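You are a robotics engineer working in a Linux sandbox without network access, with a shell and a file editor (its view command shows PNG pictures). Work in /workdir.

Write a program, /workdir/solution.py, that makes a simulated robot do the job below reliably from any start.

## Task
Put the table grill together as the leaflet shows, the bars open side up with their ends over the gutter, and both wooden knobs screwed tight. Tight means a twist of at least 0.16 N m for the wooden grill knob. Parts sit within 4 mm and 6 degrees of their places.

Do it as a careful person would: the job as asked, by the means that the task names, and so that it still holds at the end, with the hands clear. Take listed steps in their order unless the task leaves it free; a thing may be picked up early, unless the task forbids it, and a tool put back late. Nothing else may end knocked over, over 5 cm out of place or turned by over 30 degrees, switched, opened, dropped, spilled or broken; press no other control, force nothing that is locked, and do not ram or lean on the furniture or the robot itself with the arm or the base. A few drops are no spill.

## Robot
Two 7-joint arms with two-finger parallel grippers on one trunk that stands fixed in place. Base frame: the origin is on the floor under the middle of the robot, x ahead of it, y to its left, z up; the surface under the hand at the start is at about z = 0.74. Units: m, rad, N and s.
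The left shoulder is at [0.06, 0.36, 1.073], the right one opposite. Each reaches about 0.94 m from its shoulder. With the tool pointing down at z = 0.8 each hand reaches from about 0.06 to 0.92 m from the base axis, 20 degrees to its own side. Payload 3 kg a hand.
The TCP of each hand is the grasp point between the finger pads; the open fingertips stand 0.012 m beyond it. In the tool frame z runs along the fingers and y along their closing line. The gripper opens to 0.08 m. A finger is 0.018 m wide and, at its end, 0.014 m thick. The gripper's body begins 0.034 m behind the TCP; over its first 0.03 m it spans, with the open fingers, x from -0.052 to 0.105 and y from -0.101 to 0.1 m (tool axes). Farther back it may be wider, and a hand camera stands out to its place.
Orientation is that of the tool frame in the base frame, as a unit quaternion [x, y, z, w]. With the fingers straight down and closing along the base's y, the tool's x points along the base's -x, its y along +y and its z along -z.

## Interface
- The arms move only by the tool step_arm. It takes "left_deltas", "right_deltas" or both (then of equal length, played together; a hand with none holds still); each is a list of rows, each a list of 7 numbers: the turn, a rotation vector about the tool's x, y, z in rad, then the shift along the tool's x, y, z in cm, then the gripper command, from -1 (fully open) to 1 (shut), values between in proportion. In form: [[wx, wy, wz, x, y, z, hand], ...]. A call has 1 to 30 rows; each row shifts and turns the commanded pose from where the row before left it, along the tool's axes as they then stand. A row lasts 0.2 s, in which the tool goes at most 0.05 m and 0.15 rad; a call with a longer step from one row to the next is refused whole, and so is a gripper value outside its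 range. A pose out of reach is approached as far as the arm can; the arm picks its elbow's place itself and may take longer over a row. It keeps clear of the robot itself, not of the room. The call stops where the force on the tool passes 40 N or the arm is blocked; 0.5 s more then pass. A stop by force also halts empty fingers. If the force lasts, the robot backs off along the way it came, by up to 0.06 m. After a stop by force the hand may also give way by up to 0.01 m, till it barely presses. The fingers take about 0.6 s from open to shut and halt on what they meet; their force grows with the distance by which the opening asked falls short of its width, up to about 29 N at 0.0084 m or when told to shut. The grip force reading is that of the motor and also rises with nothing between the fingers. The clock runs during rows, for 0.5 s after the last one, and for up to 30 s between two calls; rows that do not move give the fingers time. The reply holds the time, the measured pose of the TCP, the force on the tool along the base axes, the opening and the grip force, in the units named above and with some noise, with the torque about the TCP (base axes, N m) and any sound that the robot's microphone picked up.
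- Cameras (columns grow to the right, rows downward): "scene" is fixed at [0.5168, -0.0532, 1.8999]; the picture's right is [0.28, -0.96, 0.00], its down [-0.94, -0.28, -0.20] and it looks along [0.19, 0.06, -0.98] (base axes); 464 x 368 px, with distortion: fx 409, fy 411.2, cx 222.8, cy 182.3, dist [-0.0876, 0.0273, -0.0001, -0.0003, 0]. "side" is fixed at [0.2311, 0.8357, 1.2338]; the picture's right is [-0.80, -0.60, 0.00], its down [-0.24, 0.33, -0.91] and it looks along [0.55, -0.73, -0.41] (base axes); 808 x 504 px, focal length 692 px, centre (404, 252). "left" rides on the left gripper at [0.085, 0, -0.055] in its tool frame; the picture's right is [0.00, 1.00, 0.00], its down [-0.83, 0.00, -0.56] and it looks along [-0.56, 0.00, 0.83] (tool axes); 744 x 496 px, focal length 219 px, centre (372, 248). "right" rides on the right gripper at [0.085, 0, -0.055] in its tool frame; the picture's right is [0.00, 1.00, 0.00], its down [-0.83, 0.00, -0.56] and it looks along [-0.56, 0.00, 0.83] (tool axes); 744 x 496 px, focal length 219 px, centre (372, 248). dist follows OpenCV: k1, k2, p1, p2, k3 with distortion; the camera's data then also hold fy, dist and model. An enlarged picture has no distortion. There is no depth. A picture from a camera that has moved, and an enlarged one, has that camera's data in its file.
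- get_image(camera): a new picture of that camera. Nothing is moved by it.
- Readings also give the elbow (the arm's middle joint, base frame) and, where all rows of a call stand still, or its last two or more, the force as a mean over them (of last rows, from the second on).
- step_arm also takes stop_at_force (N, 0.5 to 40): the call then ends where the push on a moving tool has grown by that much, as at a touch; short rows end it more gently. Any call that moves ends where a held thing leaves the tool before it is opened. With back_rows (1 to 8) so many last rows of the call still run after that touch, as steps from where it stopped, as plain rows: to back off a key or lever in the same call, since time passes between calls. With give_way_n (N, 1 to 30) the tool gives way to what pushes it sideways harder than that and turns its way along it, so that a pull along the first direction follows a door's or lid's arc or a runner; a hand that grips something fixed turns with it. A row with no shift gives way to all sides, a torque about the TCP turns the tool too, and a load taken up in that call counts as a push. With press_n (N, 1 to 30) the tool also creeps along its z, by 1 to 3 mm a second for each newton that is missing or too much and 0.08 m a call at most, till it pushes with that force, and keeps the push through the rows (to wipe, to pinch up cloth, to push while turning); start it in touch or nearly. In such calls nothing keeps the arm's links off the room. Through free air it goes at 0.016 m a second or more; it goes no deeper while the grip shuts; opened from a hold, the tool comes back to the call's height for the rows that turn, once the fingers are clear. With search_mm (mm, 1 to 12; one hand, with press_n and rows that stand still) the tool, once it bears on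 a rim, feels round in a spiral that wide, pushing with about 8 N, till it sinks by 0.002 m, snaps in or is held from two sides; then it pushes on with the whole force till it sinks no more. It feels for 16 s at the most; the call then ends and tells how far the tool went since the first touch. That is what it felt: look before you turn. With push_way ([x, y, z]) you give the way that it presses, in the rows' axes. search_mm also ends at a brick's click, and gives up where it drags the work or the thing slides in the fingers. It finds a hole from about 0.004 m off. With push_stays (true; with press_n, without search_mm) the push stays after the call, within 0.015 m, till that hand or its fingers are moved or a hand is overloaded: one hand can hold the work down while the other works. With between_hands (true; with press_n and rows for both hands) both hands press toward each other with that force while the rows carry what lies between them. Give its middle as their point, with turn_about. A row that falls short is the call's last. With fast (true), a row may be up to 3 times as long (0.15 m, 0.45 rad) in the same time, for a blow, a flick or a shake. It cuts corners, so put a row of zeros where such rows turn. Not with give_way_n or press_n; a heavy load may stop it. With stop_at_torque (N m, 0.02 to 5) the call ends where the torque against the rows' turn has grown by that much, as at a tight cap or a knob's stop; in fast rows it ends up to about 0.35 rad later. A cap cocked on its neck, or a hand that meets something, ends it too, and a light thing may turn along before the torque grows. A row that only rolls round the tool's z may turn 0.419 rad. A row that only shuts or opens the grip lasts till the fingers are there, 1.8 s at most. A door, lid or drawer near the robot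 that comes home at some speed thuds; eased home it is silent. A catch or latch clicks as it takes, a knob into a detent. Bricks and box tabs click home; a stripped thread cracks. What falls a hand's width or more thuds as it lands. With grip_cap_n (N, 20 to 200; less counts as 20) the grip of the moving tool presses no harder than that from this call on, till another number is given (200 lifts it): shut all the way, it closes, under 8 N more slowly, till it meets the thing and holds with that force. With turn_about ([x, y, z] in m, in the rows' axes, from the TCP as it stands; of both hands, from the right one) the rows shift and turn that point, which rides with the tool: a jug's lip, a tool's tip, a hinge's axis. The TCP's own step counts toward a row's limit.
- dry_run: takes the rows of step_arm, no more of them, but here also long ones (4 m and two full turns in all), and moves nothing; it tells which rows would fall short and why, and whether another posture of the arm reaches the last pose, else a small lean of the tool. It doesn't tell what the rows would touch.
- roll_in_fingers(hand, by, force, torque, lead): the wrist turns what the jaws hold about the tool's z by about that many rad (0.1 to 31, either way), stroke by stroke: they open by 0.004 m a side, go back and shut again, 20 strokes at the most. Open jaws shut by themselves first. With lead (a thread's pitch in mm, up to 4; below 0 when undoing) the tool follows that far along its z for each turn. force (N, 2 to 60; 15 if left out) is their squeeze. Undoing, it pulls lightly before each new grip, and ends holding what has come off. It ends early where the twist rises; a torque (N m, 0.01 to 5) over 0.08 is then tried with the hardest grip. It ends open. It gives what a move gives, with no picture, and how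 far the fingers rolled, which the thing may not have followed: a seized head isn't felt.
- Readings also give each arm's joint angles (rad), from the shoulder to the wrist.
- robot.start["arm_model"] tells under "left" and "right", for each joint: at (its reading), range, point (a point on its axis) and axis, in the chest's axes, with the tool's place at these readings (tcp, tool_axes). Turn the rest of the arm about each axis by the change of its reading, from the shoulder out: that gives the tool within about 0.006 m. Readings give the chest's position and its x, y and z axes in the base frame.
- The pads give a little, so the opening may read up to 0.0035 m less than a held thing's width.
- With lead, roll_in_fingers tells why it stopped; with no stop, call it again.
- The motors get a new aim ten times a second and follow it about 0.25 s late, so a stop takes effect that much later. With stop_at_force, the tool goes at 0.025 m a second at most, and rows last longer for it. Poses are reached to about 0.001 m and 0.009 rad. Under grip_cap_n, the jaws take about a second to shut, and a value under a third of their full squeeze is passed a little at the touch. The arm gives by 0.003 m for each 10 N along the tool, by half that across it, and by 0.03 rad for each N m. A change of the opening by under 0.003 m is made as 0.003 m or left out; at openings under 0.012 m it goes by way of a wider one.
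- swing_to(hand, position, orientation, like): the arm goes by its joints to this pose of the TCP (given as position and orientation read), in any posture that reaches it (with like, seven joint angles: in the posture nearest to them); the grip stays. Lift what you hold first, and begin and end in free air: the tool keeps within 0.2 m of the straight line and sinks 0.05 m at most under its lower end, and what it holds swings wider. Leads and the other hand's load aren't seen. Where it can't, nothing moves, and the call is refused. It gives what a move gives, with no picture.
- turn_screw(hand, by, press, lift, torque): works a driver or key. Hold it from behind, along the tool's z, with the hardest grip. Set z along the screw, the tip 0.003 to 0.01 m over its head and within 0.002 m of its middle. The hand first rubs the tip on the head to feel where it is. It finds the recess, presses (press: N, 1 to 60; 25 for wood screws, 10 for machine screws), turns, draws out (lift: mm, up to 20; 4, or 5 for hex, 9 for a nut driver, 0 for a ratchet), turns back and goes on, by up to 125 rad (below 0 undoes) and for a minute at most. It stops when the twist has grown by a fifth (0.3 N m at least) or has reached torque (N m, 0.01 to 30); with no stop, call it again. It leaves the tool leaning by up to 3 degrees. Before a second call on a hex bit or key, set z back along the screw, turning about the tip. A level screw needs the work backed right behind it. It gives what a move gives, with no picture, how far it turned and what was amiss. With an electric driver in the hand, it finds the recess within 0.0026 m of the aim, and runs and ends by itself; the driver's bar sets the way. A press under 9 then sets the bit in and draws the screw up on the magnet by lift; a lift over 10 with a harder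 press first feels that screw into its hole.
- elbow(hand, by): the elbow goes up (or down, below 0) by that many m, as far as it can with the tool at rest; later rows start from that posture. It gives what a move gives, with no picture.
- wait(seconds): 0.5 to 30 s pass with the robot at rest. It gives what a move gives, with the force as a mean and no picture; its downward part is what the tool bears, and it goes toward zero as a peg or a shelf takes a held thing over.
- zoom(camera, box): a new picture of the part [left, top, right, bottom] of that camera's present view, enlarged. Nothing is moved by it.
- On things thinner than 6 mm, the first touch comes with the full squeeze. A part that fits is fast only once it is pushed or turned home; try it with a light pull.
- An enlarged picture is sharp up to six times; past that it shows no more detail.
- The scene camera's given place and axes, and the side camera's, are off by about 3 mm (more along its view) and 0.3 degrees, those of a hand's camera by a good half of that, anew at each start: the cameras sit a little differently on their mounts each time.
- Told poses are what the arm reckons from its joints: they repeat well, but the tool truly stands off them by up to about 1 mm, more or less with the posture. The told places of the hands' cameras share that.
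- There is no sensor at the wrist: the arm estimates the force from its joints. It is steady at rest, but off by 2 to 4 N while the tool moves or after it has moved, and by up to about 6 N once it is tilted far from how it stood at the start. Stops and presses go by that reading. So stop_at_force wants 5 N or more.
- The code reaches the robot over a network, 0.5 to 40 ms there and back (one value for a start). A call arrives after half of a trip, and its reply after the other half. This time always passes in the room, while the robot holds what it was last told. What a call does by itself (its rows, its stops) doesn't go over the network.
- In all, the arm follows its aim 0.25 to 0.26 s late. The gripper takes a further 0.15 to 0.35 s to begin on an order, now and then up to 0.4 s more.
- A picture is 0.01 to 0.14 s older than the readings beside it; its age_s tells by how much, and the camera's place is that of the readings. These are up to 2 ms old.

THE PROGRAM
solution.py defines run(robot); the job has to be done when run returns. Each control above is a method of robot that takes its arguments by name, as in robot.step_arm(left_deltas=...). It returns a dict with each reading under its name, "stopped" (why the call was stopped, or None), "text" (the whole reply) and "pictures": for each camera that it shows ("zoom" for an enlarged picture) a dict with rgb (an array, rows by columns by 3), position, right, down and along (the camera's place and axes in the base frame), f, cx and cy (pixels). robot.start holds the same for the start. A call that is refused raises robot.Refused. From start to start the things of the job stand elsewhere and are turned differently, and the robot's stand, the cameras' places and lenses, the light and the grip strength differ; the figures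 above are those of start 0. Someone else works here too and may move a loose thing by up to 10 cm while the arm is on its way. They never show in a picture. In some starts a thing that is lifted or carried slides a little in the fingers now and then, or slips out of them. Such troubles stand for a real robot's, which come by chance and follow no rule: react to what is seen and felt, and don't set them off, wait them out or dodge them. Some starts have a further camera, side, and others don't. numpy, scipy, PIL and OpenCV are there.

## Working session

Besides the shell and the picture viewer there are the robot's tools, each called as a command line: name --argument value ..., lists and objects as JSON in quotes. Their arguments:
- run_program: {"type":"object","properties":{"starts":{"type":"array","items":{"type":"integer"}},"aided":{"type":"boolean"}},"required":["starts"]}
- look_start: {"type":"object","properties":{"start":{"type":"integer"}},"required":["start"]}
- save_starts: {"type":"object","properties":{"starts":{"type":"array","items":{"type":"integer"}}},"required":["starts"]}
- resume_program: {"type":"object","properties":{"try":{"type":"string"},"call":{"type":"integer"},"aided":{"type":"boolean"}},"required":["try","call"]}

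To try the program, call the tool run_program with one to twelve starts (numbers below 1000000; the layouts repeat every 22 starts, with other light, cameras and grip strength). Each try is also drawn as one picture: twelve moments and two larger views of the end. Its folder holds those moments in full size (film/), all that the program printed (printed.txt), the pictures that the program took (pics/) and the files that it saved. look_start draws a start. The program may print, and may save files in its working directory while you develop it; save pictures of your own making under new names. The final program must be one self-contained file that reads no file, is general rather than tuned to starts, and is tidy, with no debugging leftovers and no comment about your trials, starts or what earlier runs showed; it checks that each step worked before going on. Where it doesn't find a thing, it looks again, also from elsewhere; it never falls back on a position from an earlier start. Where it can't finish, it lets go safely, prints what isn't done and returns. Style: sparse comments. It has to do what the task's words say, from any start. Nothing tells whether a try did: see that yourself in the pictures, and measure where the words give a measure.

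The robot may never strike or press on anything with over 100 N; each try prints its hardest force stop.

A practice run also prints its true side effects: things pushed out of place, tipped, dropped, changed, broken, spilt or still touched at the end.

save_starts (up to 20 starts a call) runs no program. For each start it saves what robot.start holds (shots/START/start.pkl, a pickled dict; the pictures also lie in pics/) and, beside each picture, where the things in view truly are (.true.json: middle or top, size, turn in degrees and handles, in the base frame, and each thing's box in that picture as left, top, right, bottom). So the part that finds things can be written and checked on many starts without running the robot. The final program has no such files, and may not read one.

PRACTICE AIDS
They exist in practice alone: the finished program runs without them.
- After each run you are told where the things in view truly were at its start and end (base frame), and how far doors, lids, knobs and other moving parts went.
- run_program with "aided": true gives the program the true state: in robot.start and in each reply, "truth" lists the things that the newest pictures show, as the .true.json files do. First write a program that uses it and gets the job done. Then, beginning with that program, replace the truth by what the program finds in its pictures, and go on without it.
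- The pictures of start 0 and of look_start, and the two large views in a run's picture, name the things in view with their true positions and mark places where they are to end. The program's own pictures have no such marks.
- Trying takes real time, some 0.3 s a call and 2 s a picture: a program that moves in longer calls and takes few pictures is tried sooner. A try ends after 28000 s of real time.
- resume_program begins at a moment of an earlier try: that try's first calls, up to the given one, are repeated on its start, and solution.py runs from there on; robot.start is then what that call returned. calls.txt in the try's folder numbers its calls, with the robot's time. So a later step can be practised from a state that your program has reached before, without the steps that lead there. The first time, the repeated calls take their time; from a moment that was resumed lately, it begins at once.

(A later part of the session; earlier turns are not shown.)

```bash
cd /workdir/src; cat 60_job.py
```

```text
# ---------------------------------------------------------------- the job

class Job:
    def __init__(self, robot):
        self.rig = Rig(robot)
        self.body = self.room = self.ground = None
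        self.parts, self.failed = [], []
        self.filled, self.tight = {}, set()

    @property
    def things(self):
        held = [arm.load for arm in self.rig.arms]
        return [thing for thing in [self.body] + self.parts if thing and thing not in held]

    @property
    def loose(self):
        return [part for part in self.things[1:] if part not in self.filled.values()]

    @property
    def aboard(self):
        """The parts that lie in or on the body, in their places or not."""
        return [part for part in self.things[1:] if bottom(part.solid, part.T) > TABLE + 15
                and (abs(apply(inv(self.body.T), part.place)[:2]) < (192, 123)).all()]

    @property
    def ceiling(self):
        return max([TABLE + 88] + [apply(thing.T, thing.solid.corners)[:, 2].max() for thing in self.things])

    @property
    def undone(self):
        return [slot for step in STEPS for slot in step if slot not in (self.tight if slot.kind is KNOB else self.filled)]

    @property
    def carrier(self):
        return next((arm for arm in self.rig.arms if arm.load), None)

    # Moving about

    def aloft(self, arm, T):
        """That pose, raised till hand and load clear all that stands on the table."""
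        low = bottom(hand_solid(80), T) - 8
        if arm.load:
            low = min(low, bottom(arm.load.solid, T @ arm.in_hand))
        return raised(T, max(0, self.ceiling + 12 - low))

    def travel(self, arm, goal):
        """Goes over everything to the goal: straight where the arm can follow, else by its joints and higher."""
        way = [self.aloft(arm, arm.T), self.aloft(arm, goal), goal]
        if not arm.parked and self.rig.reaches(arm, way):
            return self.rig.move({arm: way}, 35 if arm.load else 45)
        self.rise(arm)
        self.rig.swing(arm, arm.overhead(goal))
        self.rig.move({arm: way[1:]})

    def rise(self, arm):
        if arm.T[2, 3] < SWING_HEIGHT - 20:
            self.rig.play({arm: arm.through([self.aloft(arm, arm.T), arm.overhead(arm.T)])})
        arm.parked = False

    def park(self, arm):
        """Takes the hand to where its camera overlooks the grill; with a load, aside but still over the table."""
        if arm.load:
            self.travel(arm, self.aloft(arm, pose((700, 400 * arm.side, TABLE), arm.T[:3, :3])))
        elif not arm.parked:
            goal = tool_down((360, 420 * arm.side, TABLE + 280), -45 * arm.side, 30)
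            self.rise(arm)
            self.rig.swing(arm, goal)
            self.rig.move({arm: [goal]})
            arm.parked = True

    def withdraw(self):
        """Takes the hands back and up from whatever they were at."""
        rig = self.rig
        rig.play({arm: [arm.T] for arm in rig.arms})
        for arm in rig.arms:
            if arm.load and not arm.holds(arm.grasp):
                arm.load = None
            if not arm.load and arm.opening == 0:
                rig.grip({arm: min(80, 2 * round(arm.width / 2) + 8)})
            if not arm.load and not arm.parked:
                rig.play({arm: arm.through([arm.T @ shift(z=-45)], 15)})
        rig.play({arm: arm.through([self.aloft(arm, arm.T)], 15) for arm in rig.arms})

    # Looking

    def survey(self):
        """Finds the body and, with both hands free, all the parts that are not in their places yet."""
        rig = self.rig
        for arm in sorted(rig.arms, key=lambda arm: -arm.side * arm.T[1, 3]):
            self.park(arm)
        if not self.body:
            for arm in rig.arms:
                rig.calibrate(arm)
        free = [arm for arm in rig.arms if not arm.load]
        scene = rig.mosaic(TABLE_LOW, TABLE_HIGH)
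        afar = [rig.look(arm, grid((540, -280), (940, 240), 100, TABLE + 40)) for arm in free]
        views = []
        aside = 12 * (self.body is not None) * RANDOM.uniform(-2, 2)
        for x, y, z, pitch, near in ((750, 330, 280, -12, 80), (700, 165, 260, -8, -120)):
            for arm in free:
                self.travel(arm, tool_down((x - abs(aside), y * arm.side + aside, TABLE + z), 0, pitch))
                views.append(rig.look(arm, grid((540, near), (960, 600), 20, TABLE) * (1, arm.side, 1)))
        if self.body:
            self.fit_body([scene] + afar + views)
        if not self.body or self.body.match < BODY.merit:
            body = find_body(scene, afar + views, self.body, self.aboard)
            if body.match > max(BODY.merit - .05, self.body.match if self.body else 0):
                self.body = self.body or body
                self.shift_body(body.T)
            elif not self.body or self.body.match < BODY.merit - .1:
                raise Trouble('the body is not in sight')
        DEV.log('survey', DEV.say(self.body))  # DEV
        if self.carrier:
            return
        for view in [scene] + views[-2:]:
            balance_white(view, self.things)
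        self.review([scene] + afar + views[-2:])
        known = [self.body, *self.filled.values()]
        self.parts = Search([scene] + views, known).run(self.loose)[1:]
        self.room = Room(scene, self.things)
        if self.ground is None:
            self.ground = ConvexHull(np.vstack([apply(t.T, t.solid.corners)[:, :2] for t in self.things])).equations
        DEV.log('  parts', [sum(p.kind is k for p in self.parts) for k in PARTS], *['\n      ' + DEV.say(p) for p in self.parts if p not in known and DEV.off(p)])  # DEV
        DEV.show('survey', [scene] + views, self.things)  # DEV

    def review(self, views):
        """Strikes off the places that their parts have left."""
        covered = any(slot.kind is BAR for slot in self.filled)
        for slot, part in list(self.filled.items()):
            if covered and part.kind in (BRICK, BEARER):
                continue
            others = [thing for thing in self.things if thing is not part]
            there, anywhere = Thing(part.kind, part.T), Thing(part.kind, part.T)
            fit({there: resting(.7, .4, .5, .4)}, [copy.copy(view) for view in views], others)
            settle(anywhere, [copy.copy(view) for view in views], others, resting(1.5, 1, 1.5, 1.5), (3,))
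            DEV.log('  review', DEV.say(anywhere), slot.miss(anywhere, self.body), there.match)  # DEV
            if there.match < part.kind.merit - .3 or anywhere.match > there.match + .08 and not slot.holds(anywhere, self.body):
                print(f'a {part.kind.name} has left its place')
                DEV.log('!!!!!!!! TROUBLE review', DEV.say(anywhere))  # DEV
                part.T = anywhere.T
                del self.filled[slot]
                self.tight.discard(slot)

    def shift_body(self, T):
        for thing in self.aboard:
            thing.T = T @ inv(self.body.T) @ thing.T
        self.body.T = T

    def fit_body(self, views):
        body = Thing(BODY, self.body.T)
        settle(body, views, self.parts, resting(1.5, .4, .5, .1), (1.5, 4), BODY.merit)
        self.body.match = body.match
        if body.match > BODY.merit - .1:
            self.shift_body(body.T)
            for view in views:
                view.anchor()

    def sight_body(self, lookers, points=OUTLINE):
        """Fits the body anew to views of those points of it, and gives the views."""
        views = [self.rig.look(looker, apply(self.body.T, points), 15) for looker in lookers]
        self.fit_body(views)
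        DEV.log('  ', DEV.say(self.body))  # DEV
        if self.body.match < BODY.merit - .1:
            DEV.show('nobody', views, [self.body], self.parts)  # DEV
            raise Trouble('the body is not where it was')
        return views

    def sight_part(self, arm, thing, views):
        """Adds a view from that hand, and fits the thing and its neighbours to all the views."""
        views.append(self.rig.look(arm, apply(thing.T, thing.solid.corners), 30))
        settle(thing, views, self.things, resting(1.5, 5 if thing.kind is KNOB else 1, 1.5, 1.5), (1.4, 3), .45)
        near = [part for part in self.loose if clearance(thing.solid, thing.T, [part], 40) < 40]
        fit({part: resting(1.5, 3 if part.kind is KNOB else 1, 1.5, 1.5) for part in [thing] + near}, views, self.things)
        fit({thing: spread(0, 0)}, views[-1:], self.things, blurs=[.7])
        DEV.log('  seen', DEV.say(thing))  # DEV
        if thing.match < thing.kind.merit - .2:
            DEV.show('gone', views, [thing], self.things)  # DEV
            raise Trouble(f'the {thing.kind.name} is not where it was')

    def sight_load(self, arm, views):
        """Finds how the load truly lies in the fingers."""
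        load, axes = arm.load, arm.T[:3, :3]
        load.T = arm.T @ arm.in_hand
        if arm.grasp.rolls:
            load.T = rolled_right([load], views, self.things, range(-30, 31, 15)).T
        settle(load, views, self.things, spread((2, .5, 1.5), (1.5, 2, .5), axes), (1.5, 3, 6), load.kind.merit - .08)
        DEV.log('  held', DEV.say(load), 'slid', step_between(arm.in_hand, inv(arm.T) @ load.T) * (1, 1, 1, 57, 57, 57))  # DEV
        DEV.show('held', views, [load, self.body], self.things)  # DEV
        if load.match < load.kind.merit - .2 or not arm.holds(arm.grasp):
            raise Trouble(f'the {load.kind.name} is not in the fingers as it should be')
        arm.in_hand = inv(arm.T) @ load.T

    # Handling

    def bring_body(self):
        """Slides the body with both hands to where all its places are in reach; tells whether it did."""
        rig, body, aboard = self.rig, self.body, self.aboard
        around = [part for part in self.loose if part not in aboard]
        goal = station(rig.arms, body, self.room, around)
        if goal is body.T:
            return False
        way = body_way(body, goal, self.room, around)
        grips = wall_grips(rig.arms, way, self.parts)
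        DEV.log('body way', [(*map(int, T[:2, 3]), int(heading(T[:3, 0]))) for T in way], [g.T[:3, 3] for g in grips.values()])  # DEV
        if not grips:
            return False
        for arm, grasp in grips.items():
            arm.opening = grasp.wide
            self.travel(arm, raised(body.T @ grasp.T, 60))
        self.sight_body([*rig.arms, None])
        rig.move({arm: [raised(body.T @ grasp.T, 22)] for arm, grasp in grips.items()}, within=1.2)
        for arm, grasp in grips.items():
            if rig.feel(arm, body.T @ grasp.T, 7, 3) > 4:
                raise Trouble('a finger met the body')
        rig.grip({arm: 0 for arm in rig.arms})
        if not all(arm.holds(grasp) for arm, grasp in grips.items()):
            raise Trouble('the body is not in the fingers')
        poses = sampled([body.T] + way[1:], 6, 1.5)
        held = {arm: inv(body.T) @ arm.T for arm in rig.arms}
        stopped = rig.play({arm: [T @ held[arm] for T in poses] for arm in rig.arms})
        DEV.log('slid', stopped, [(arm.width, arm.squeeze, arm.force, gap(arm.T, goal @ held[arm])) for arm in rig.arms])  # DEV
        self.shift_body(min(poses, key=lambda T: sum(gap(arm.T, T @ held[arm])[0] for arm in rig.arms)))
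        rig.grip({arm: grasp.wide for arm, grasp in grips.items()})
        rig.move({arm: [raised(arm.T, 60)] for arm in rig.arms})
        self.sight_body([*rig.arms, None])
        if stopped:
            raise Trouble('the body did not follow')
        return True

    def reach_round(self, arm, thing, grasp):
        """Brings the open fingers down round the thing, as the hand's camera shows it."""
        rig, views = self.rig, []

        def aim():
            _, T, opening = take_cost(arm, thing, grasp, self.things, self.ground)
            if T is None:
                self.failed.append((thing.place, thing.T @ grasp.T))
                raise Trouble(f'there is no room to take the {thing.kind.name} so')
            arm.opening = opening
            return T

        self.park(rig.other(arm))
        self.travel(arm, raised(aim(), 110))
        self.sight_part(arm, thing, views)
        rig.move({arm: [raised(aim(), 42)]})
        self.sight_part(arm, thing, views)
        DEV.show('pick', views, [thing], self.things)  # DEV
        T = aim()
        between_jaws = unit(UP - T[2, 1] * T[:3, 1])
        rig.move({arm: [shift(*between_jaws * (32 if thing.kind is KNOB else 22)) @ T]}, within=1)
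        short = rig.feel(arm, T, 7, 2.5)
        DEV.log('  down', short, step_between(T, arm.T)[:3], arm.force, arm.width)  # DEV
        if short < 3:
            rig.grip({arm: 0})
            DEV.log('  shut', arm.width, arm.squeeze, arm.force)  # DEV
        if short >= 3 or not arm.holds(grasp):
            self.failed.append((thing.place, thing.T @ grasp.T))
            raise Trouble(f'the fingers did not get round the {thing.kind.name}')

    def pick(self, arm, thing, twin, grasp):
        thing.T = thing.T @ twin
        self.reach_round(arm, thing, grasp)
        thing.origin = thing.T
        arm.take(thing, grasp)
        self.rig.move({arm: [raised(arm.T, 30)]}, 15)

    def release(self, arm):
        arm.load = None
        self.rig.grip({arm: arm.grasp.release})
        self.rig.move({arm: [raised(arm.T, 60)]}, 20)

    def shove(self, arm, start, move):
        """Slides a part along the table under the shut fingertips."""
        rig, arm.opening = self.rig, 2
        self.park(rig.other(arm))
        self.travel(arm, raised(start, 25))
        if 3 < rig.feel(arm, raised(start, -9), 6, 1.5) < 15:
            pressed = raised(arm.T, -3)
            rig.play({arm: arm.through([pressed, shift(*move) @ pressed], 5)})
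            DEV.log('  shoved', move, arm.force)  # DEV
        rig.move({arm: [raised(arm.T, 40)]}, 15)

    def put_down(self, arm):
        """Sets the load down where it was taken, or else on a free part of the table."""
        T = resting_place(arm, self.things, self.room)
        self.park(self.rig.other(arm))
        self.travel(arm, raised(T, 30))
        short = self.rig.feel(arm, raised(T, -12), 5, 1.5)
        DEV.log('  put down', T[:3, 3], short)  # DEV
        self.release(arm)

    def pass_on(self, giver, twin, grasp):
        rig, taker, thing = self.rig, self.rig.other(giver), giver.load
        held, taken = inv(giver.in_hand), twin @ grasp.T
        cost, M = meeting({giver: held, taker: taken}, self.ceiling, self.body)
        if M is None:
            raise Trouble('the hands cannot meet')
        DEV.log('meeting', cost, M[:3, 3], [(a.name, (M @ T)[:3, 2], (M @ T)[:3, 0], a.posture(M @ T)) for a, T in ((giver, held), (taker, taken))])  # DEV
        taker.opening = grasp.wide
        self.park(taker)
        self.travel(giver, M @ held)
        self.travel(taker, M @ taken @ shift(z=-90))
        self.sight_load(giver, [rig.look(arm, apply(thing.T, thing.solid.corners), 25) for arm in (taker, giver)])
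        T = thing.T @ taken
        rig.move({taker: [T @ shift(z=-35)]}, within=1)
        short = rig.feel(taker, T, 7, 4)
        if short < 3:
            rig.grip({taker: 0})
        DEV.log('  in', short, step_between(T, taker.T)[:3], taker.force, giver.force, taker.width)  # DEV
        if short >= 3 or not taker.holds(grasp):
            raise Trouble('the hands did not meet')
        giver.load, thing.T = None, thing.T @ twin
        taker.take(thing, grasp)
        rig.grip({giver: giver.grasp.wide})
        rig.move({giver: [giver.T @ shift(z=-90)]}, 20)
        self.park(giver)

    def line_up(self, arm, slot):
        """Brings the load over its place as the cameras show both; gives the tool's pose for letting go."""
        rig = self.rig

        def aim():
            held = Grasp(inv(arm.in_hand), arm.grasp.width, 0, arm.grasp.gaps)
            T = give_cost(arm, slot, self.body, held, self.things)[1]
            if T is None:
                raise Trouble(f'the {slot.kind.name} cannot be put in as it is held')
            return T

        self.park(rig.other(arm))
        self.travel(arm, raised(aim(), 34))
        for _ in range(4):
            self.sight_load(arm, self.sight_body([arm, rig.other(arm), None], slot.surroundings))
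            T = aim()
            far, angle = gap(arm.T, raised(T, 34))
            rig.move({arm: [raised(T, 34)]}, within=.9)
            if far < 5 and angle < 3:
                return T
        raise Trouble(f'the {slot.kind.name} does not stay put in the fingers')

    def lower(self, arm, T, slot):
        """Lets the load down to T, hopping it round about till it is felt and seen to be in."""
        rig, axes = self.rig, self.body.T[:3, :2]
        for offset in slot.hops:
            goal = shift(*axes @ offset) @ T
            if any(offset):
                up = raised(arm.T, 2.5)
                rig.play({arm: [up, pose((*goal[:2, 3], up[2, 3]), goal[:3, :3])]})
            short = rig.feel(arm, goal, 6, 1.5)
            DEV.log('  lowered', offset, short, step_between(goal, arm.T)[:3], arm.force)  # DEV
            if short < slot.slack:
                self.sight_load(arm, self.sight_body([arm, rig.other(arm)], slot.surroundings))
                DEV.log('  before', slot.offside(arm.load, self.body))  # DEV
                if slot.offside(arm.load, self.body) < 3:
                    return True
                if short < 2:
                    break
        rig.move({arm: [raised(T, 34)]}, 15)

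    def put_in(self, arm, slot):
        load, lookers = arm.load, [arm, self.rig.other(arm)]
        if not any(self.lower(arm, self.line_up(arm, slot), slot) for _ in range(3)):
            raise Trouble(f'the {slot.kind.name} does not go in')
        self.release(arm)
        load.T = self.body.T @ slot.nearest(load, self.body)
        load.T = raised(load.T, 8 * (slot.kind is KNOB))
        views = self.sight_body(lookers, slot.surroundings)
        settle(load, views, self.things, resting(1.5, 1, 1.5, 1.5), (1.5, 4), load.kind.merit - .08)
        DEV.log('  left', DEV.say(load), 'miss', slot.miss(load, self.body), (inv(self.body.T @ slot.T) @ load.T)[:3, 3])  # DEV
        DEV.show('left', views, [load, self.body], self.things)  # DEV
        if load.match < load.kind.merit - .22 or not slot.holds(load, self.body):
            raise Trouble(f'the {slot.kind.name} has not settled in its place')
        self.filled[slot] = load

    def tighten(self, slot):
        """Takes the knob on its stud from above and rolls it down till it is tight."""
        rig, knob = self.rig, self.filled.pop(slot)
        upright = raised(self.body.T @ slot.T, knob.place[2] - (self.body.T @ slot.T)[2, 3])
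        _, arm, knob.T = min(((arm.strain(upright @ twin @ AXIAL.T) - 2 * (not arm.parked), arm, upright @ twin)
                              for arm in rig.arms for twin in KNOB.twins), key=first)
        self.reach_round(arm, knob, AXIAL)
        rig.play({arm: [pose((*upright[:2, 3], arm.T[2, 3]), tool_down((0, 0, 0), heading(-arm.T[:3, 0]))[:3, :3])] * 2})
        # The knob slips in the fingers at a twist that goes with their strength.
        twist = float(np.clip(.0105 * arm.squeeze, 1.25 * TIGHT, 1.75 * TIGHT))
        for _ in range(5):
            reply = rig.call('roll_in_fingers', hand=arm.name, by=31, force=15, torque=twist, lead=PITCH)
            DEV.log('  rolled', step_between(upright @ AXIAL.T, arm.T)[:3], arm.force, arm.width)  # DEV
            if reply['stopped']:
                break
        for torque in DEV.torques: rig.call('roll_in_fingers', hand=arm.name, by=3, force=15, torque=torque, lead=PITCH)  # DEV
        rig.grip({arm: 50})
        rig.move({arm: [raised(arm.T, 60)]}, 20)
        knob.T = self.body.T @ slot.T
        views = self.sight_body([arm, rig.other(arm), None], slot.surroundings)
        settle(knob, views, self.things, resting(1, 0, 2, 1.5), (1.5, 3), .4)
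        DEV.log('  left', DEV.say(knob), 'miss', slot.miss(knob, self.body), (inv(self.body.T @ slot.T) @ knob.T)[:3, 3])  # DEV
        seated = slot.holds(knob, self.body) and apply(inv(self.body.T @ slot.T), knob.place)[0] < 3
        if knob.match < KNOB.merit - .2 or not seated or 'torque' not in (reply['stopped'] or ''):
            raise Trouble('the knob has not gone down tight')
        self.filled[slot] = knob
        self.tight.add(slot)

    # The steps

    def misgiving(self, thing, T):
        """How much speaks against taking the thing with the tool in that pose, for having failed there."""
        return sum(3 + 5 * np.exp(-np.hypot(*np.divide(gap(T, tool), (8, 15))) ** 2)
                   for place, tool in self.failed if norm(place - thing.place) < 7)

    def fetch(self, route):
        """Takes up a part for the route's slot; one that is hemmed in is slid into the open first."""
        for _ in range(3):
            parts = [part for part in self.loose if part.kind is route.kind]
            if not parts:
                raise Trouble(f'no {route.kind.name} is in sight')
            parts = [part for part in parts if part in self.aboard] or parts
            cost, take = route.best_take(parts)
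            if not take or self.misgiving(take[1], LEVEL) > (1 if route.kind is BRICK else 5):
                shove = route.best_shove(parts, cost)
                if shove:
                    self.shove(*shove)
                    self.survey()
                    continue
            if take:
                DEV.log('plan', cost, take[0].name, take[1].place, take[3].T[:3, 3], take[3].T[:3, 2])  # DEV
                return self.pick(*take)
            if not self.bring_body():
                break
            route.known.clear()
        raise Trouble(f'no {route.kind.name} can be taken')

    def fill(self, slot):
        DEV.log('== fill', slot.kind.name, slot.T[:3, 3])  # DEV
        route = Route(self, slot)
        for part in self.loose:
            if part.kind is slot.kind and slot.holds(part, self.body):
                self.filled[slot] = part
                return
        if not self.carrier:
            self.fetch(route)
        for passes in (2, 1):
            step = route.onward(self.carrier, self.carrier.grasp, passes)[1]
            if step:
                self.pass_on(self.carrier, *step)
        self.put_in(self.carrier, slot)

    def work(self):
        self.survey()
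        if not self.filled and not self.carrier:
            self.bring_body()
        for step in STEPS:
            slots = [slot for slot in step if slot in self.undone]
            for slot in sorted(slots, key=lambda slot: apply(self.body.T, slot.T[:3, 3])[1]):
                if slot not in self.filled:
                    self.fill(slot)
                if slot.kind is KNOB:
                    self.tighten(slot)
        self.survey()
        if self.undone:
            raise Trouble('the grill is not complete')
        self.stand_clear()

    def stand_clear(self):
        if self.carrier:
            self.put_down(self.carrier)
        for arm in sorted(self.rig.arms, key=lambda arm: -arm.side * arm.T[1, 3]):
            self.park(arm)

    def give_up(self):
        for _ in range(3):
            try:
                self.withdraw()
                self.stand_clear()
                break
            except Trouble as trouble:
                print(trouble)
        missing = collections.Counter(slot.kind.name for slot in self.undone)
        print('Not done:', ', '.join(f'{count} x {name}' for name, count in missing.items()) or 'the last check')


def run(robot):
    job, setbacks = Job(robot), collections.Counter()
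    while max(setbacks.values(), default=0) < 7:
        try:
            if setbacks:
                job.withdraw()
            if job.carrier and setbacks[len(job.undone)] >= 2:
                job.put_down(job.carrier)
            return job.work()
        except Trouble as trouble:
            print(trouble)
            DEV.log('!!!!!!!! TROUBLE', trouble)  # DEV
            setbacks[len(job.undone)] += 1
    job.give_up()
```

```bash
cd /workdir/src; cat 00_head.py 05_dev.py 10_shapes.py
```

```text
"""Assembles the table grill. Lengths are in mm, angles in degrees, poses are 4 x 4 matrices."""
import collections
import copy
import functools
import itertools

import cv2
import numpy as np
from numpy.lib.stride_tricks import sliding_window_view
from scipy.spatial import ConvexHull
from scipy.spatial.transform import Rotation

cv2.setNumThreads(1)
RANDOM = np.random.default_rng(0)
norm = np.linalg.norm
inv = np.linalg.inv
UP = np.array([0., 0., 1.])
TABLE = 740
SWING_HEIGHT = TABLE + 270
TIGHT, PITCH = .16, 1.25


# ---------------------------------------------------------------- poses

def pose(place=(0, 0, 0), axes=np.eye(3)):
    T = np.eye(4)
    T[:3, :3], T[:3, 3] = axes, place
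    return T


def shift(x=0, y=0, z=0):
    return pose((x, y, z))


def raised(T, height):
    return shift(z=height) @ T


def turn(axis, degrees):
    i, j = {'x': (1, 2), 'y': (2, 0), 'z': (0, 1)}[axis]
    c, s = np.cos(np.radians(degrees)), np.sin(np.radians(degrees))
    T = np.eye(4)
    T[i, i], T[i, j], T[j, i], T[j, j] = c, -s, s, c
    return T


def apply(T, points):
    return points @ T[:3, :3].T + T[:3, 3]


def nudged(T, step):
    """T shifted and turned (in rad) about its own origin, along the base axes."""
    return pose(T[:3, 3] + step[:3], Rotation.from_rotvec(step[3:]).as_matrix() @ T[:3, :3])


def step_between(A, B):
    return np.r_[B[:3, 3] - A[:3, 3], Rotation.from_matrix(B[:3, :3] @ A[:3, :3].T).as_rotvec()]


def gap(A, B):
    step = step_between(A, B)
    return norm(step[:3]), np.degrees(norm(step[3:]))


def heading(direction):
    return np.degrees(np.arctan2(direction[1], direction[0]))


def wrap(degrees):
    return (degrees + 180) % 360 - 180


def unit(v):
    return v / np.maximum(norm(v, axis=-1, keepdims=True), 1e-9)


def spread(shifts, turns, axes=np.eye(3)):
    """Square root of a pose covariance, from deviations along and about the given axes."""
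    root = np.zeros((6, 6))
    root[:3, :3], root[3:, 3:] = axes * shifts, axes * np.radians(turns)
    return root


def grid(low, high, step, z):
    return box(np.arange(low[0], high[0] + 1, step), np.arange(low[1], high[1] + 1, step), [z])


import time, pickle
np.set_printoptions(precision=1, suppress=True, linewidth=200)
class Dev:
    torques = []; truth = None; count = 0; guesses = []; t0 = time.process_time(); w0 = time.time(); quiet = False; now = 0; calls = 0
    def log(self, *a):
        if not self.quiet:
            print('[%d %.0fs]' % (self.calls, self.now), *map(self.fmt, a), file=open('log.txt', 'a'))
    def fmt(self, x):
        if isinstance(x, (float, np.floating)) or isinstance(x, np.ndarray) and x.ndim == 0: return '%.2f' % x
        if isinstance(x, (list, tuple)): return '(' + ' '.join(map(self.fmt, x)) + ')'
        return str(x)
    def called(self, rig, control, arguments, reply):
        self.calls += 1
        self.now = reply.get('time_s', self.now)
        if reply.get('truth'):
            self.truth = reply['truth']
        extra = [l for l in reply['text'].split('\n') if l.strip() and not l.startswith(('left', 'right', 'chest', 'time', 'truth', 'stops so far'))]
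        if control not in ('zoom', 'dry_run') and (extra or reply.get('stopped')):
            self.log('   !', control, (reply.get('stopped') or '').split(';')[0], '|', ' / '.join(e for e in extra if not e.startswith('stopped'))[:400])
    def guess(self, g):
        self.guesses.append(g)
    def true_things(self):
        KN = {'body': BODY, 'brick': BRICK, 'bearer': BEARER, 'gutter': GUTTER, 'bar': BAR, 'knob': KNOB}
        out = []
        for t in self.truth or []:
            k = KN.get(t['name'].split()[-1])
            if not k: continue
            c = np.array(t['centre']) * 1000; y = t['yaw']
            if k is BODY: T = shift(c[0], c[1], 740) @ turn('z', y) @ shift(y=17.5)
            elif k is KNOB: T = shift(*c) @ (turn('z', y + 180) @ turn('y', 90 - t['tilt']) if t['tilt'] > 45 else turn('y', -90))
            else: T = shift(*c) @ turn('z', y + (90 if k in (BAR, BRICK) else 0))
            out.append(Thing(k, T))
        return out
    def err(self, t):
        c = [u for u in self.true_things() if u.kind is t.kind]
        if not c: return ''
        u = min(c, key=lambda u: norm(u.place - t.place)); d = t.T[:3, 0] @ u.T[:3, 0]
        return 'err%s %.0f' % (t.place - u.place, np.degrees(np.arccos(np.clip(d if t.kind in (BODY, KNOB) else abs(d), -1, 1))))
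    def off(self, t):
        c = [norm(u.place - t.place) for u in self.true_things() if u.kind is t.kind]
        return bool(c) and min(c) > 4
    def say(self, t):
        return '%s %s yaw %.1f pitch %.1f roll %.1f m %.2f %s' % (t.kind.name, t.place, heading(t.T[:3, 0]), np.degrees(np.arcsin(t.T[2, 0])), np.degrees(np.arctan2(t.T[2, 1], t.T[2, 2])), t.match, self.err(t))
    def draw(self, view, things, others=()):
        im = (255 * (view.rgb[..., ::-1] / 255.) ** .65).astype(np.uint8).copy()
        for k, t in enumerate(things):
            idx = view.visible(t, list(others) + list(things), most=1200)
            for a, b in view.project(apply(t.T, t.solid.points[idx])):
                cv2.circle(im, (int(a * 16), int(b * 16)), 12, [(0, 255, 0), (255, 255, 0), (0, 255, 255), (255, 0, 255)][k % 4], -1, cv2.LINE_AA, 4)
        return im
    def show(self, tag, views, things, others=()):
        if self.quiet: return
        t = time.process_time()
        ims = [self.draw(v, things, others) for v in views]
        ims = [cv2.resize(i, None, fx=496 / i.shape[0], fy=496 / i.shape[0]) for i in ims]
        name = '%03d_%s' % (self.calls, tag)
        cv2.imwrite('d' + name + '.jpg', np.hstack(ims), [1, 85])
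        pickle.dump(dict(views=[dict(png=cv2.imencode('.png', v.rgb)[1], T=v.T, focal=v.focal, centre=v.centre, doubt=v.doubt, cam=v.camera.name, white=v.camera.white,
                                     hands=[(('arm',) if s is FOREARM else s.key, T) for s, T in v.hands]) for v in views],
                         things=[(t.kind.name, t.T) for t in things], others=[(t.kind.name, t.T) for t in others if t not in things], truth=self.truth), open('d' + name + '.pkl', 'wb'))
DEV = Dev()


# ---------------------------------------------------------------- shapes

def box(x, y, z):
    return np.array(list(itertools.product(x, y, z)), float)


def prism(axis, span, outline):
    return np.array([np.insert(np.array(p, float), axis, s) for s in span for p in outline])


def lathe(profile, x=0, y=0, sides=16):
    angles = np.arange(sides) * 2 * np.pi / sides
    return np.array([[x + r * np.cos(a), y + r * np.sin(a), z] for r, z in profile for a in angles])


class Solid:
    """A union of convex pieces, with points sampled along its edges."""

    def __init__(self, pieces, step=4, crease=0.9):
        self.corners = np.vstack(pieces)
        self.radius = norm(self.corners, axis=1).max()
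        self.low, self.high = self.corners.min(0), self.corners.max(0)
        self.hull = ConvexHull(self.corners).equations
        planes, edges, facets = [], [], []
        for piece in pieces:
            hull = ConvexHull(piece)
            faces = hull.equations
            planes.append(faces[np.unique(faces.round(4), axis=0, return_index=True)[1]])
            facets += zip(piece[hull.simplices], faces[:, :3])
            for face, k in itertools.product(range(len(faces)), range(3)):
                other = hull.neighbors[face, k]
                if other > face and faces[face, :3] @ faces[other, :3] < 0.9999:
                    a, b = piece[np.delete(hull.simplices[face], k)]
                    count = int(np.ceil(norm(b - a) / step))
                    edges += [[a + (b - a) * (i + .5) / count, unit(b - a), faces[face, :3], faces[other, :3]]
                              for i in range(count)]
        self.planes = np.vstack(planes).astype(np.float32)
        self.first = np.cumsum([0] + [len(p) for p in planes[:-1]])
        points, tangents, left, right = np.array(edges).transpose(1, 0, 2)
        smooth = (left * right).sum(1) > crease
        # An edge that is buried, or lies flat in the union's surface, is no edge.
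        covered = sum(self.distance(points + .25 * (np.cos(a) * left + np.sin(a) * np.cross(tangents, left))) < 0
                      for a in (np.arange(24) + .5) * np.pi / 12)
        keep = ((covered != 12) | smooth) & (covered < 24)
        self.points, self.tangents, self.left, self.right, self.smooth = (
            a[keep] for a in (points, tangents, left, right, smooth))
        self.glances = {}
        triangles, normals = (np.array(a) for a in zip(*facets))
        area = norm(np.cross(triangles[:, 1] - triangles[:, 0], triangles[:, 2] - triangles[:, 0]), axis=1)
        chosen = RANDOM.choice(len(area), 1000, p=area / area.sum())
        spots = np.einsum('ij,ijk->ik', RANDOM.dirichlet((1.5, 1.5, 1.5), len(chosen)), triangles[chosen])
        outside = self.distance(spots + .2 * normals[chosen]) > 0
        self.spots, self.normals = spots[outside], normals[chosen][outside]

    def distance(self, points):
        heights = points.astype(np.float32) @ self.planes[:, :3].T + self.planes[:, 3]
        return np.maximum.reduceat(heights, self.first, axis=1).min(1)

    def nearest(self, points, most):
        points = points[((points > self.low - most) & (points < self.high + most)).all(1)]
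        return min(most, self.distance(points).min()) if len(points) else most

    def hides(self, eye, points, margin=-0.15):
        start = self.planes[:, :3] @ eye.astype(np.float32) + self.planes[:, 3] - np.float32(margin)
        rate = (points - eye).astype(np.float32) @ self.planes[:, :3].T
        cross = -start / np.where(rate == 0, np.float32(1e-9), rate)
        enter = np.maximum.reduceat(np.where(rate < 0, cross, 0), self.first, axis=1)
        leave = np.minimum.reduceat(np.where(rate >= 0, cross, 1), self.first, axis=1)
        return (np.maximum(enter, 0) < np.minimum(leave, 1)).any(1)

    def outline(self, eye, stride=1):
        sight = eye - self.points
        left, right = (sight * self.left).sum(1) > 0, (sight * self.right).sum(1) > 0
        index = np.flatnonzero(np.where(self.smooth, left != right, left | right))[::stride]
        return index[~self.hides(eye, self.points[index])]

    def top(self, T, count):
        """Points on the faces that look upward in the pose T."""
        return self.spots[self.normals @ T[2, :3] > .6][:count]

    def glance(self, eye, count):
        """A few edge points seen from roughly that side, as many across the long axis as along it."""
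        key = tuple(np.round(unit(eye) * 7).astype(int))
        if key not in self.glances:
            self.glances[key] = self.outline(unit(np.array(key, float)) * 700, 1 + len(self.points) // 900)
        index = self.glances[key]
        lengthwise = abs(self.tangents[index, 0]) > .95
        groups = [g for g in (index[lengthwise], index[~lengthwise]) if len(g)]
        return np.concatenate([g[np.linspace(0, len(g) - 1, count // len(groups)).astype(int)] for g in groups])


STUD_U, STUD_TOP, EAR_TOP = 173, 78, 62


def body_pieces():
    """Origin on the table under the middle of the box, x along it, the gutter's brackets toward -y."""
    pieces = [box((-143, 143), (-88, 88), (16, 20))]
    for side in (-1, 1):
        half = [box((140, 143), (-88, 88), (20, 82)),
                box((143, 192), (-20, 20), (59, EAR_TOP)),
                lathe([(4, EAR_TOP), (4, STUD_TOP - 1), (3, STUD_TOP)], STUD_U),
                box((100, 137), (-123, -88), (42, 46)),
                box((134, 137), (-121, -88), (46, 59)),
                prism(0, (100, 137), [(-119, 46), (-123, 46), (-123, 59), (-122, 59), (-119, 52)])]
        for edge, floor in ((-1, 56), (1, 62)):
            half.append(lathe([(11, 0), (11, 16)], 128, 73 * edge))
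            half.append(box((129, 140), (72 * edge - 6.5, 72 * edge + 6.5), (floor - 5.5, floor)))
            for cheek in (-1, 1):
                profile = [(2.5, floor), (6.5, floor), (6.5, 82), (5, 82), (2.5, 75)]
                half.append(prism(0, (129, 140), [(72 * edge + cheek * v, z) for v, z in profile]))
        for pocket, cheek in itertools.product((31.5, 94.5), (-1, 1)):
            profile = [(24, 20), (29, 20), (29, 27), (26, 27)]
            half.append(prism(1, (-45, 45), [(pocket + cheek * u, z) for u, z in profile]))
        pieces += [piece * (side, 1, 1) for piece in half]
        pieces.append(box((-140, 140), (85 * side, 88 * side), (20, 70)))
        profile = [(56.8, 20), (61.3, 20), (61.3, 27), (58.7, 27)]
        pieces.append(prism(0, (-125, 125), [(side * v, z) for v, z in profile]))
    return pieces


def bearer_pieces():
    notches = (np.arange(6) - 2.5) * 42
    starts = [[(-139, -15), (-139, 15)]] + [[(x, -15), (x, 5), (x + 12.8, 15)] for x in notches]
    ends = [[(x, -15), (x, 5), (x - 12.8, 15)] for x in notches] + [[(139, -15), (139, 15)]]
    return [prism(1, (-2, 2), a + b) for a, b in zip(starts, ends)]


def gutter_pieces():
    outer, inner = ([(-y, z) for y, z in half[::-1]] + half
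                    for half in ([(12.5, -11), (14.5, -9), (14.5, 11)], [(12.1, -10), (13.5, -8.6), (13.5, 11)]))
    return ([prism(0, (-132, 132), outer[k:k + 2] + inner[k:k + 2]) for k in range(5)]
            + [prism(0, (129 * side, 132 * side), inner) for side in (-1, 1)])


def bar_pieces():
    flank = [(0, -8.65), (12, .95), (10.5, 1.6), (0, -6.15)]
    wall = [(12, .95), (10.5, 1.6), (10.5, 8.65), (12, 8.65)]
    return [prism(0, (-98, 98), [(side * y, z) for y, z in part]) for side in (-1, 1) for part in (flank, wall)]


def knob_pieces():
    """The axis is x, from the bored neck to the head."""
    profiles = ([(12, -26), (12, -8)], [(12, -8), (16, -.5), (16, 21.5), (11, 26)], [(4.5, -26.3), (4.5, -26)])
    return [lathe(profile, sides=24)[:, [2, 0, 1]] for profile in profiles]


@functools.lru_cache(None)
def hand_solid(opening, camera=True):
    pieces = [prism(1, (-101, 101), [(-20, -34), (20, -34), (31, -55), (31, -105), (-31, -105), (-31, -55)]),
              box((-52, -30), (-17, 17), (-90, -38)),
              lathe([(46, -105), (46, -260)], sides=8)]
    if camera:
        pieces.append(prism(1, (-16, 16), [(72, -52), (95, -43), (114, -68), (96, -90), (72, -90)]))
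        pieces.append(box((30, 80), (-10, 10), (-100, -70)))
    for side in (-1, 1):
        face = opening / 2
        pieces.append(box((-9, 9), (face * side, (face + 14) * side), (-7, 12)))
        flare = [(3, -7), (15, -7), (27, -25), (27, -34), (10, -34)]
        pieces.append(prism(0, (-10, 10), [((face + y) * side, z) for y, z in flare]))
    solid = Solid(pieces, step=7); solid.key = (opening, camera); return solid  # DEV
    return Solid(pieces, step=7)


@functools.lru_cache(None)
def jaw_space(opening):
    return Solid([box((-9, 9), (-opening / 2, opening / 2), (-7, 12))], step=7)


FOREARM = Solid([lathe([(60, -60), (60, 430)], sides=8)], step=40)


class FingerPads:
    """The edges of the open finger pads that the hand's own camera sees."""
    radius = 55

    def __init__(self):
        x, root, tip = 8.74, -6.23, 8.82
        lines = [((x, 41, tip), (x, 53, tip)), ((x, 49.43, -5), (x, 49.43, 8)), ((x, 54.24, -3), (x, 54.24, 8)),
                 ((x, 41, root), (x, 48, root)), ((-x, 41, root), (-x, 48, root)), ((8, 48.47, root), (-8, 48.47, root))]
        lines += [((s * 8, 40, root), (s * 4, 40, root)) for s in (-1, 1)]
        lines += [((s * x, 40, -6), (s * x, 40, -1)) for s in (-1, 1)]
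        lines = np.array(lines)
        lines = np.r_[lines, lines * (1, -1, 1)]
        self.points = np.vstack([np.linspace(a, b, 8) for a, b in lines])
        self.tangents = np.repeat(unit(lines[:, 1] - lines[:, 0]), 8, axis=0)
        self.solid = self

    def outline(self, eye, stride=1):
        return np.arange(len(self.points))


class Kind:
    """twins: turns that leave it the same; rests: ways it can lie, the usual first; tint: see likeness();
    merit: how well a picture has to match for the thing to be taken as there."""

    def __init__(self, name, solid, count, twins, rests, tint, merit):
        self.name, self.solid, self.count, self.twins, self.tint, self.merit = name, solid, count, twins, tint, merit
        self.rests = [shift(z=-apply(R, solid.corners)[:, 2].min()) @ R for R in rests]


LEVEL = np.eye(4)
END_FOR_END = [LEVEL, turn('z', 180)]
TABLE_TINT, STEEL_TINT = (0, 0, .035), (.09, -.01, .05)
BODY = Kind('body', Solid(body_pieces(), 6), 1, [LEVEL], [LEVEL], (.065, .045, .05), .3)
BRICK = Kind('brick', Solid([box((-55, 55), (-22.5, 22.5), (-12.5, 12.5))], 3), 4,
             END_FOR_END + [turn('x', 180), turn('y', 180)], [LEVEL, turn('x', 90)], (.56, -.28, .09), .5)
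BEARER = Kind('bearer', Solid(bearer_pieces(), 3), 2, END_FOR_END, [LEVEL, turn('x', 90)], (.11, -.03, .06), .5)
GUTTER = Kind('gutter', Solid(gutter_pieces(), 3), 1, END_FOR_END,
              [LEVEL, turn('x', 90), turn('x', 180)], STEEL_TINT, .4)
BAR = Kind('bar', Solid(bar_pieces(), 3), 6, END_FOR_END, [LEVEL, turn('x', 60), turn('x', 180)], STEEL_TINT, .48)
KNOB = Kind('knob', Solid(knob_pieces(), 2.5, crease=.6), 2, [turn('x', a) for a in range(0, 360, 15)],
            [LEVEL, turn('y', -90), turn('y', 90)], (.41, -.3, .075), .46)
PARTS, STEEL = [BRICK, BEARER, GUTTER, BAR, KNOB], [BEARER, GUTTER, BAR]
OUTLINE = BODY.solid.points[::20]
```

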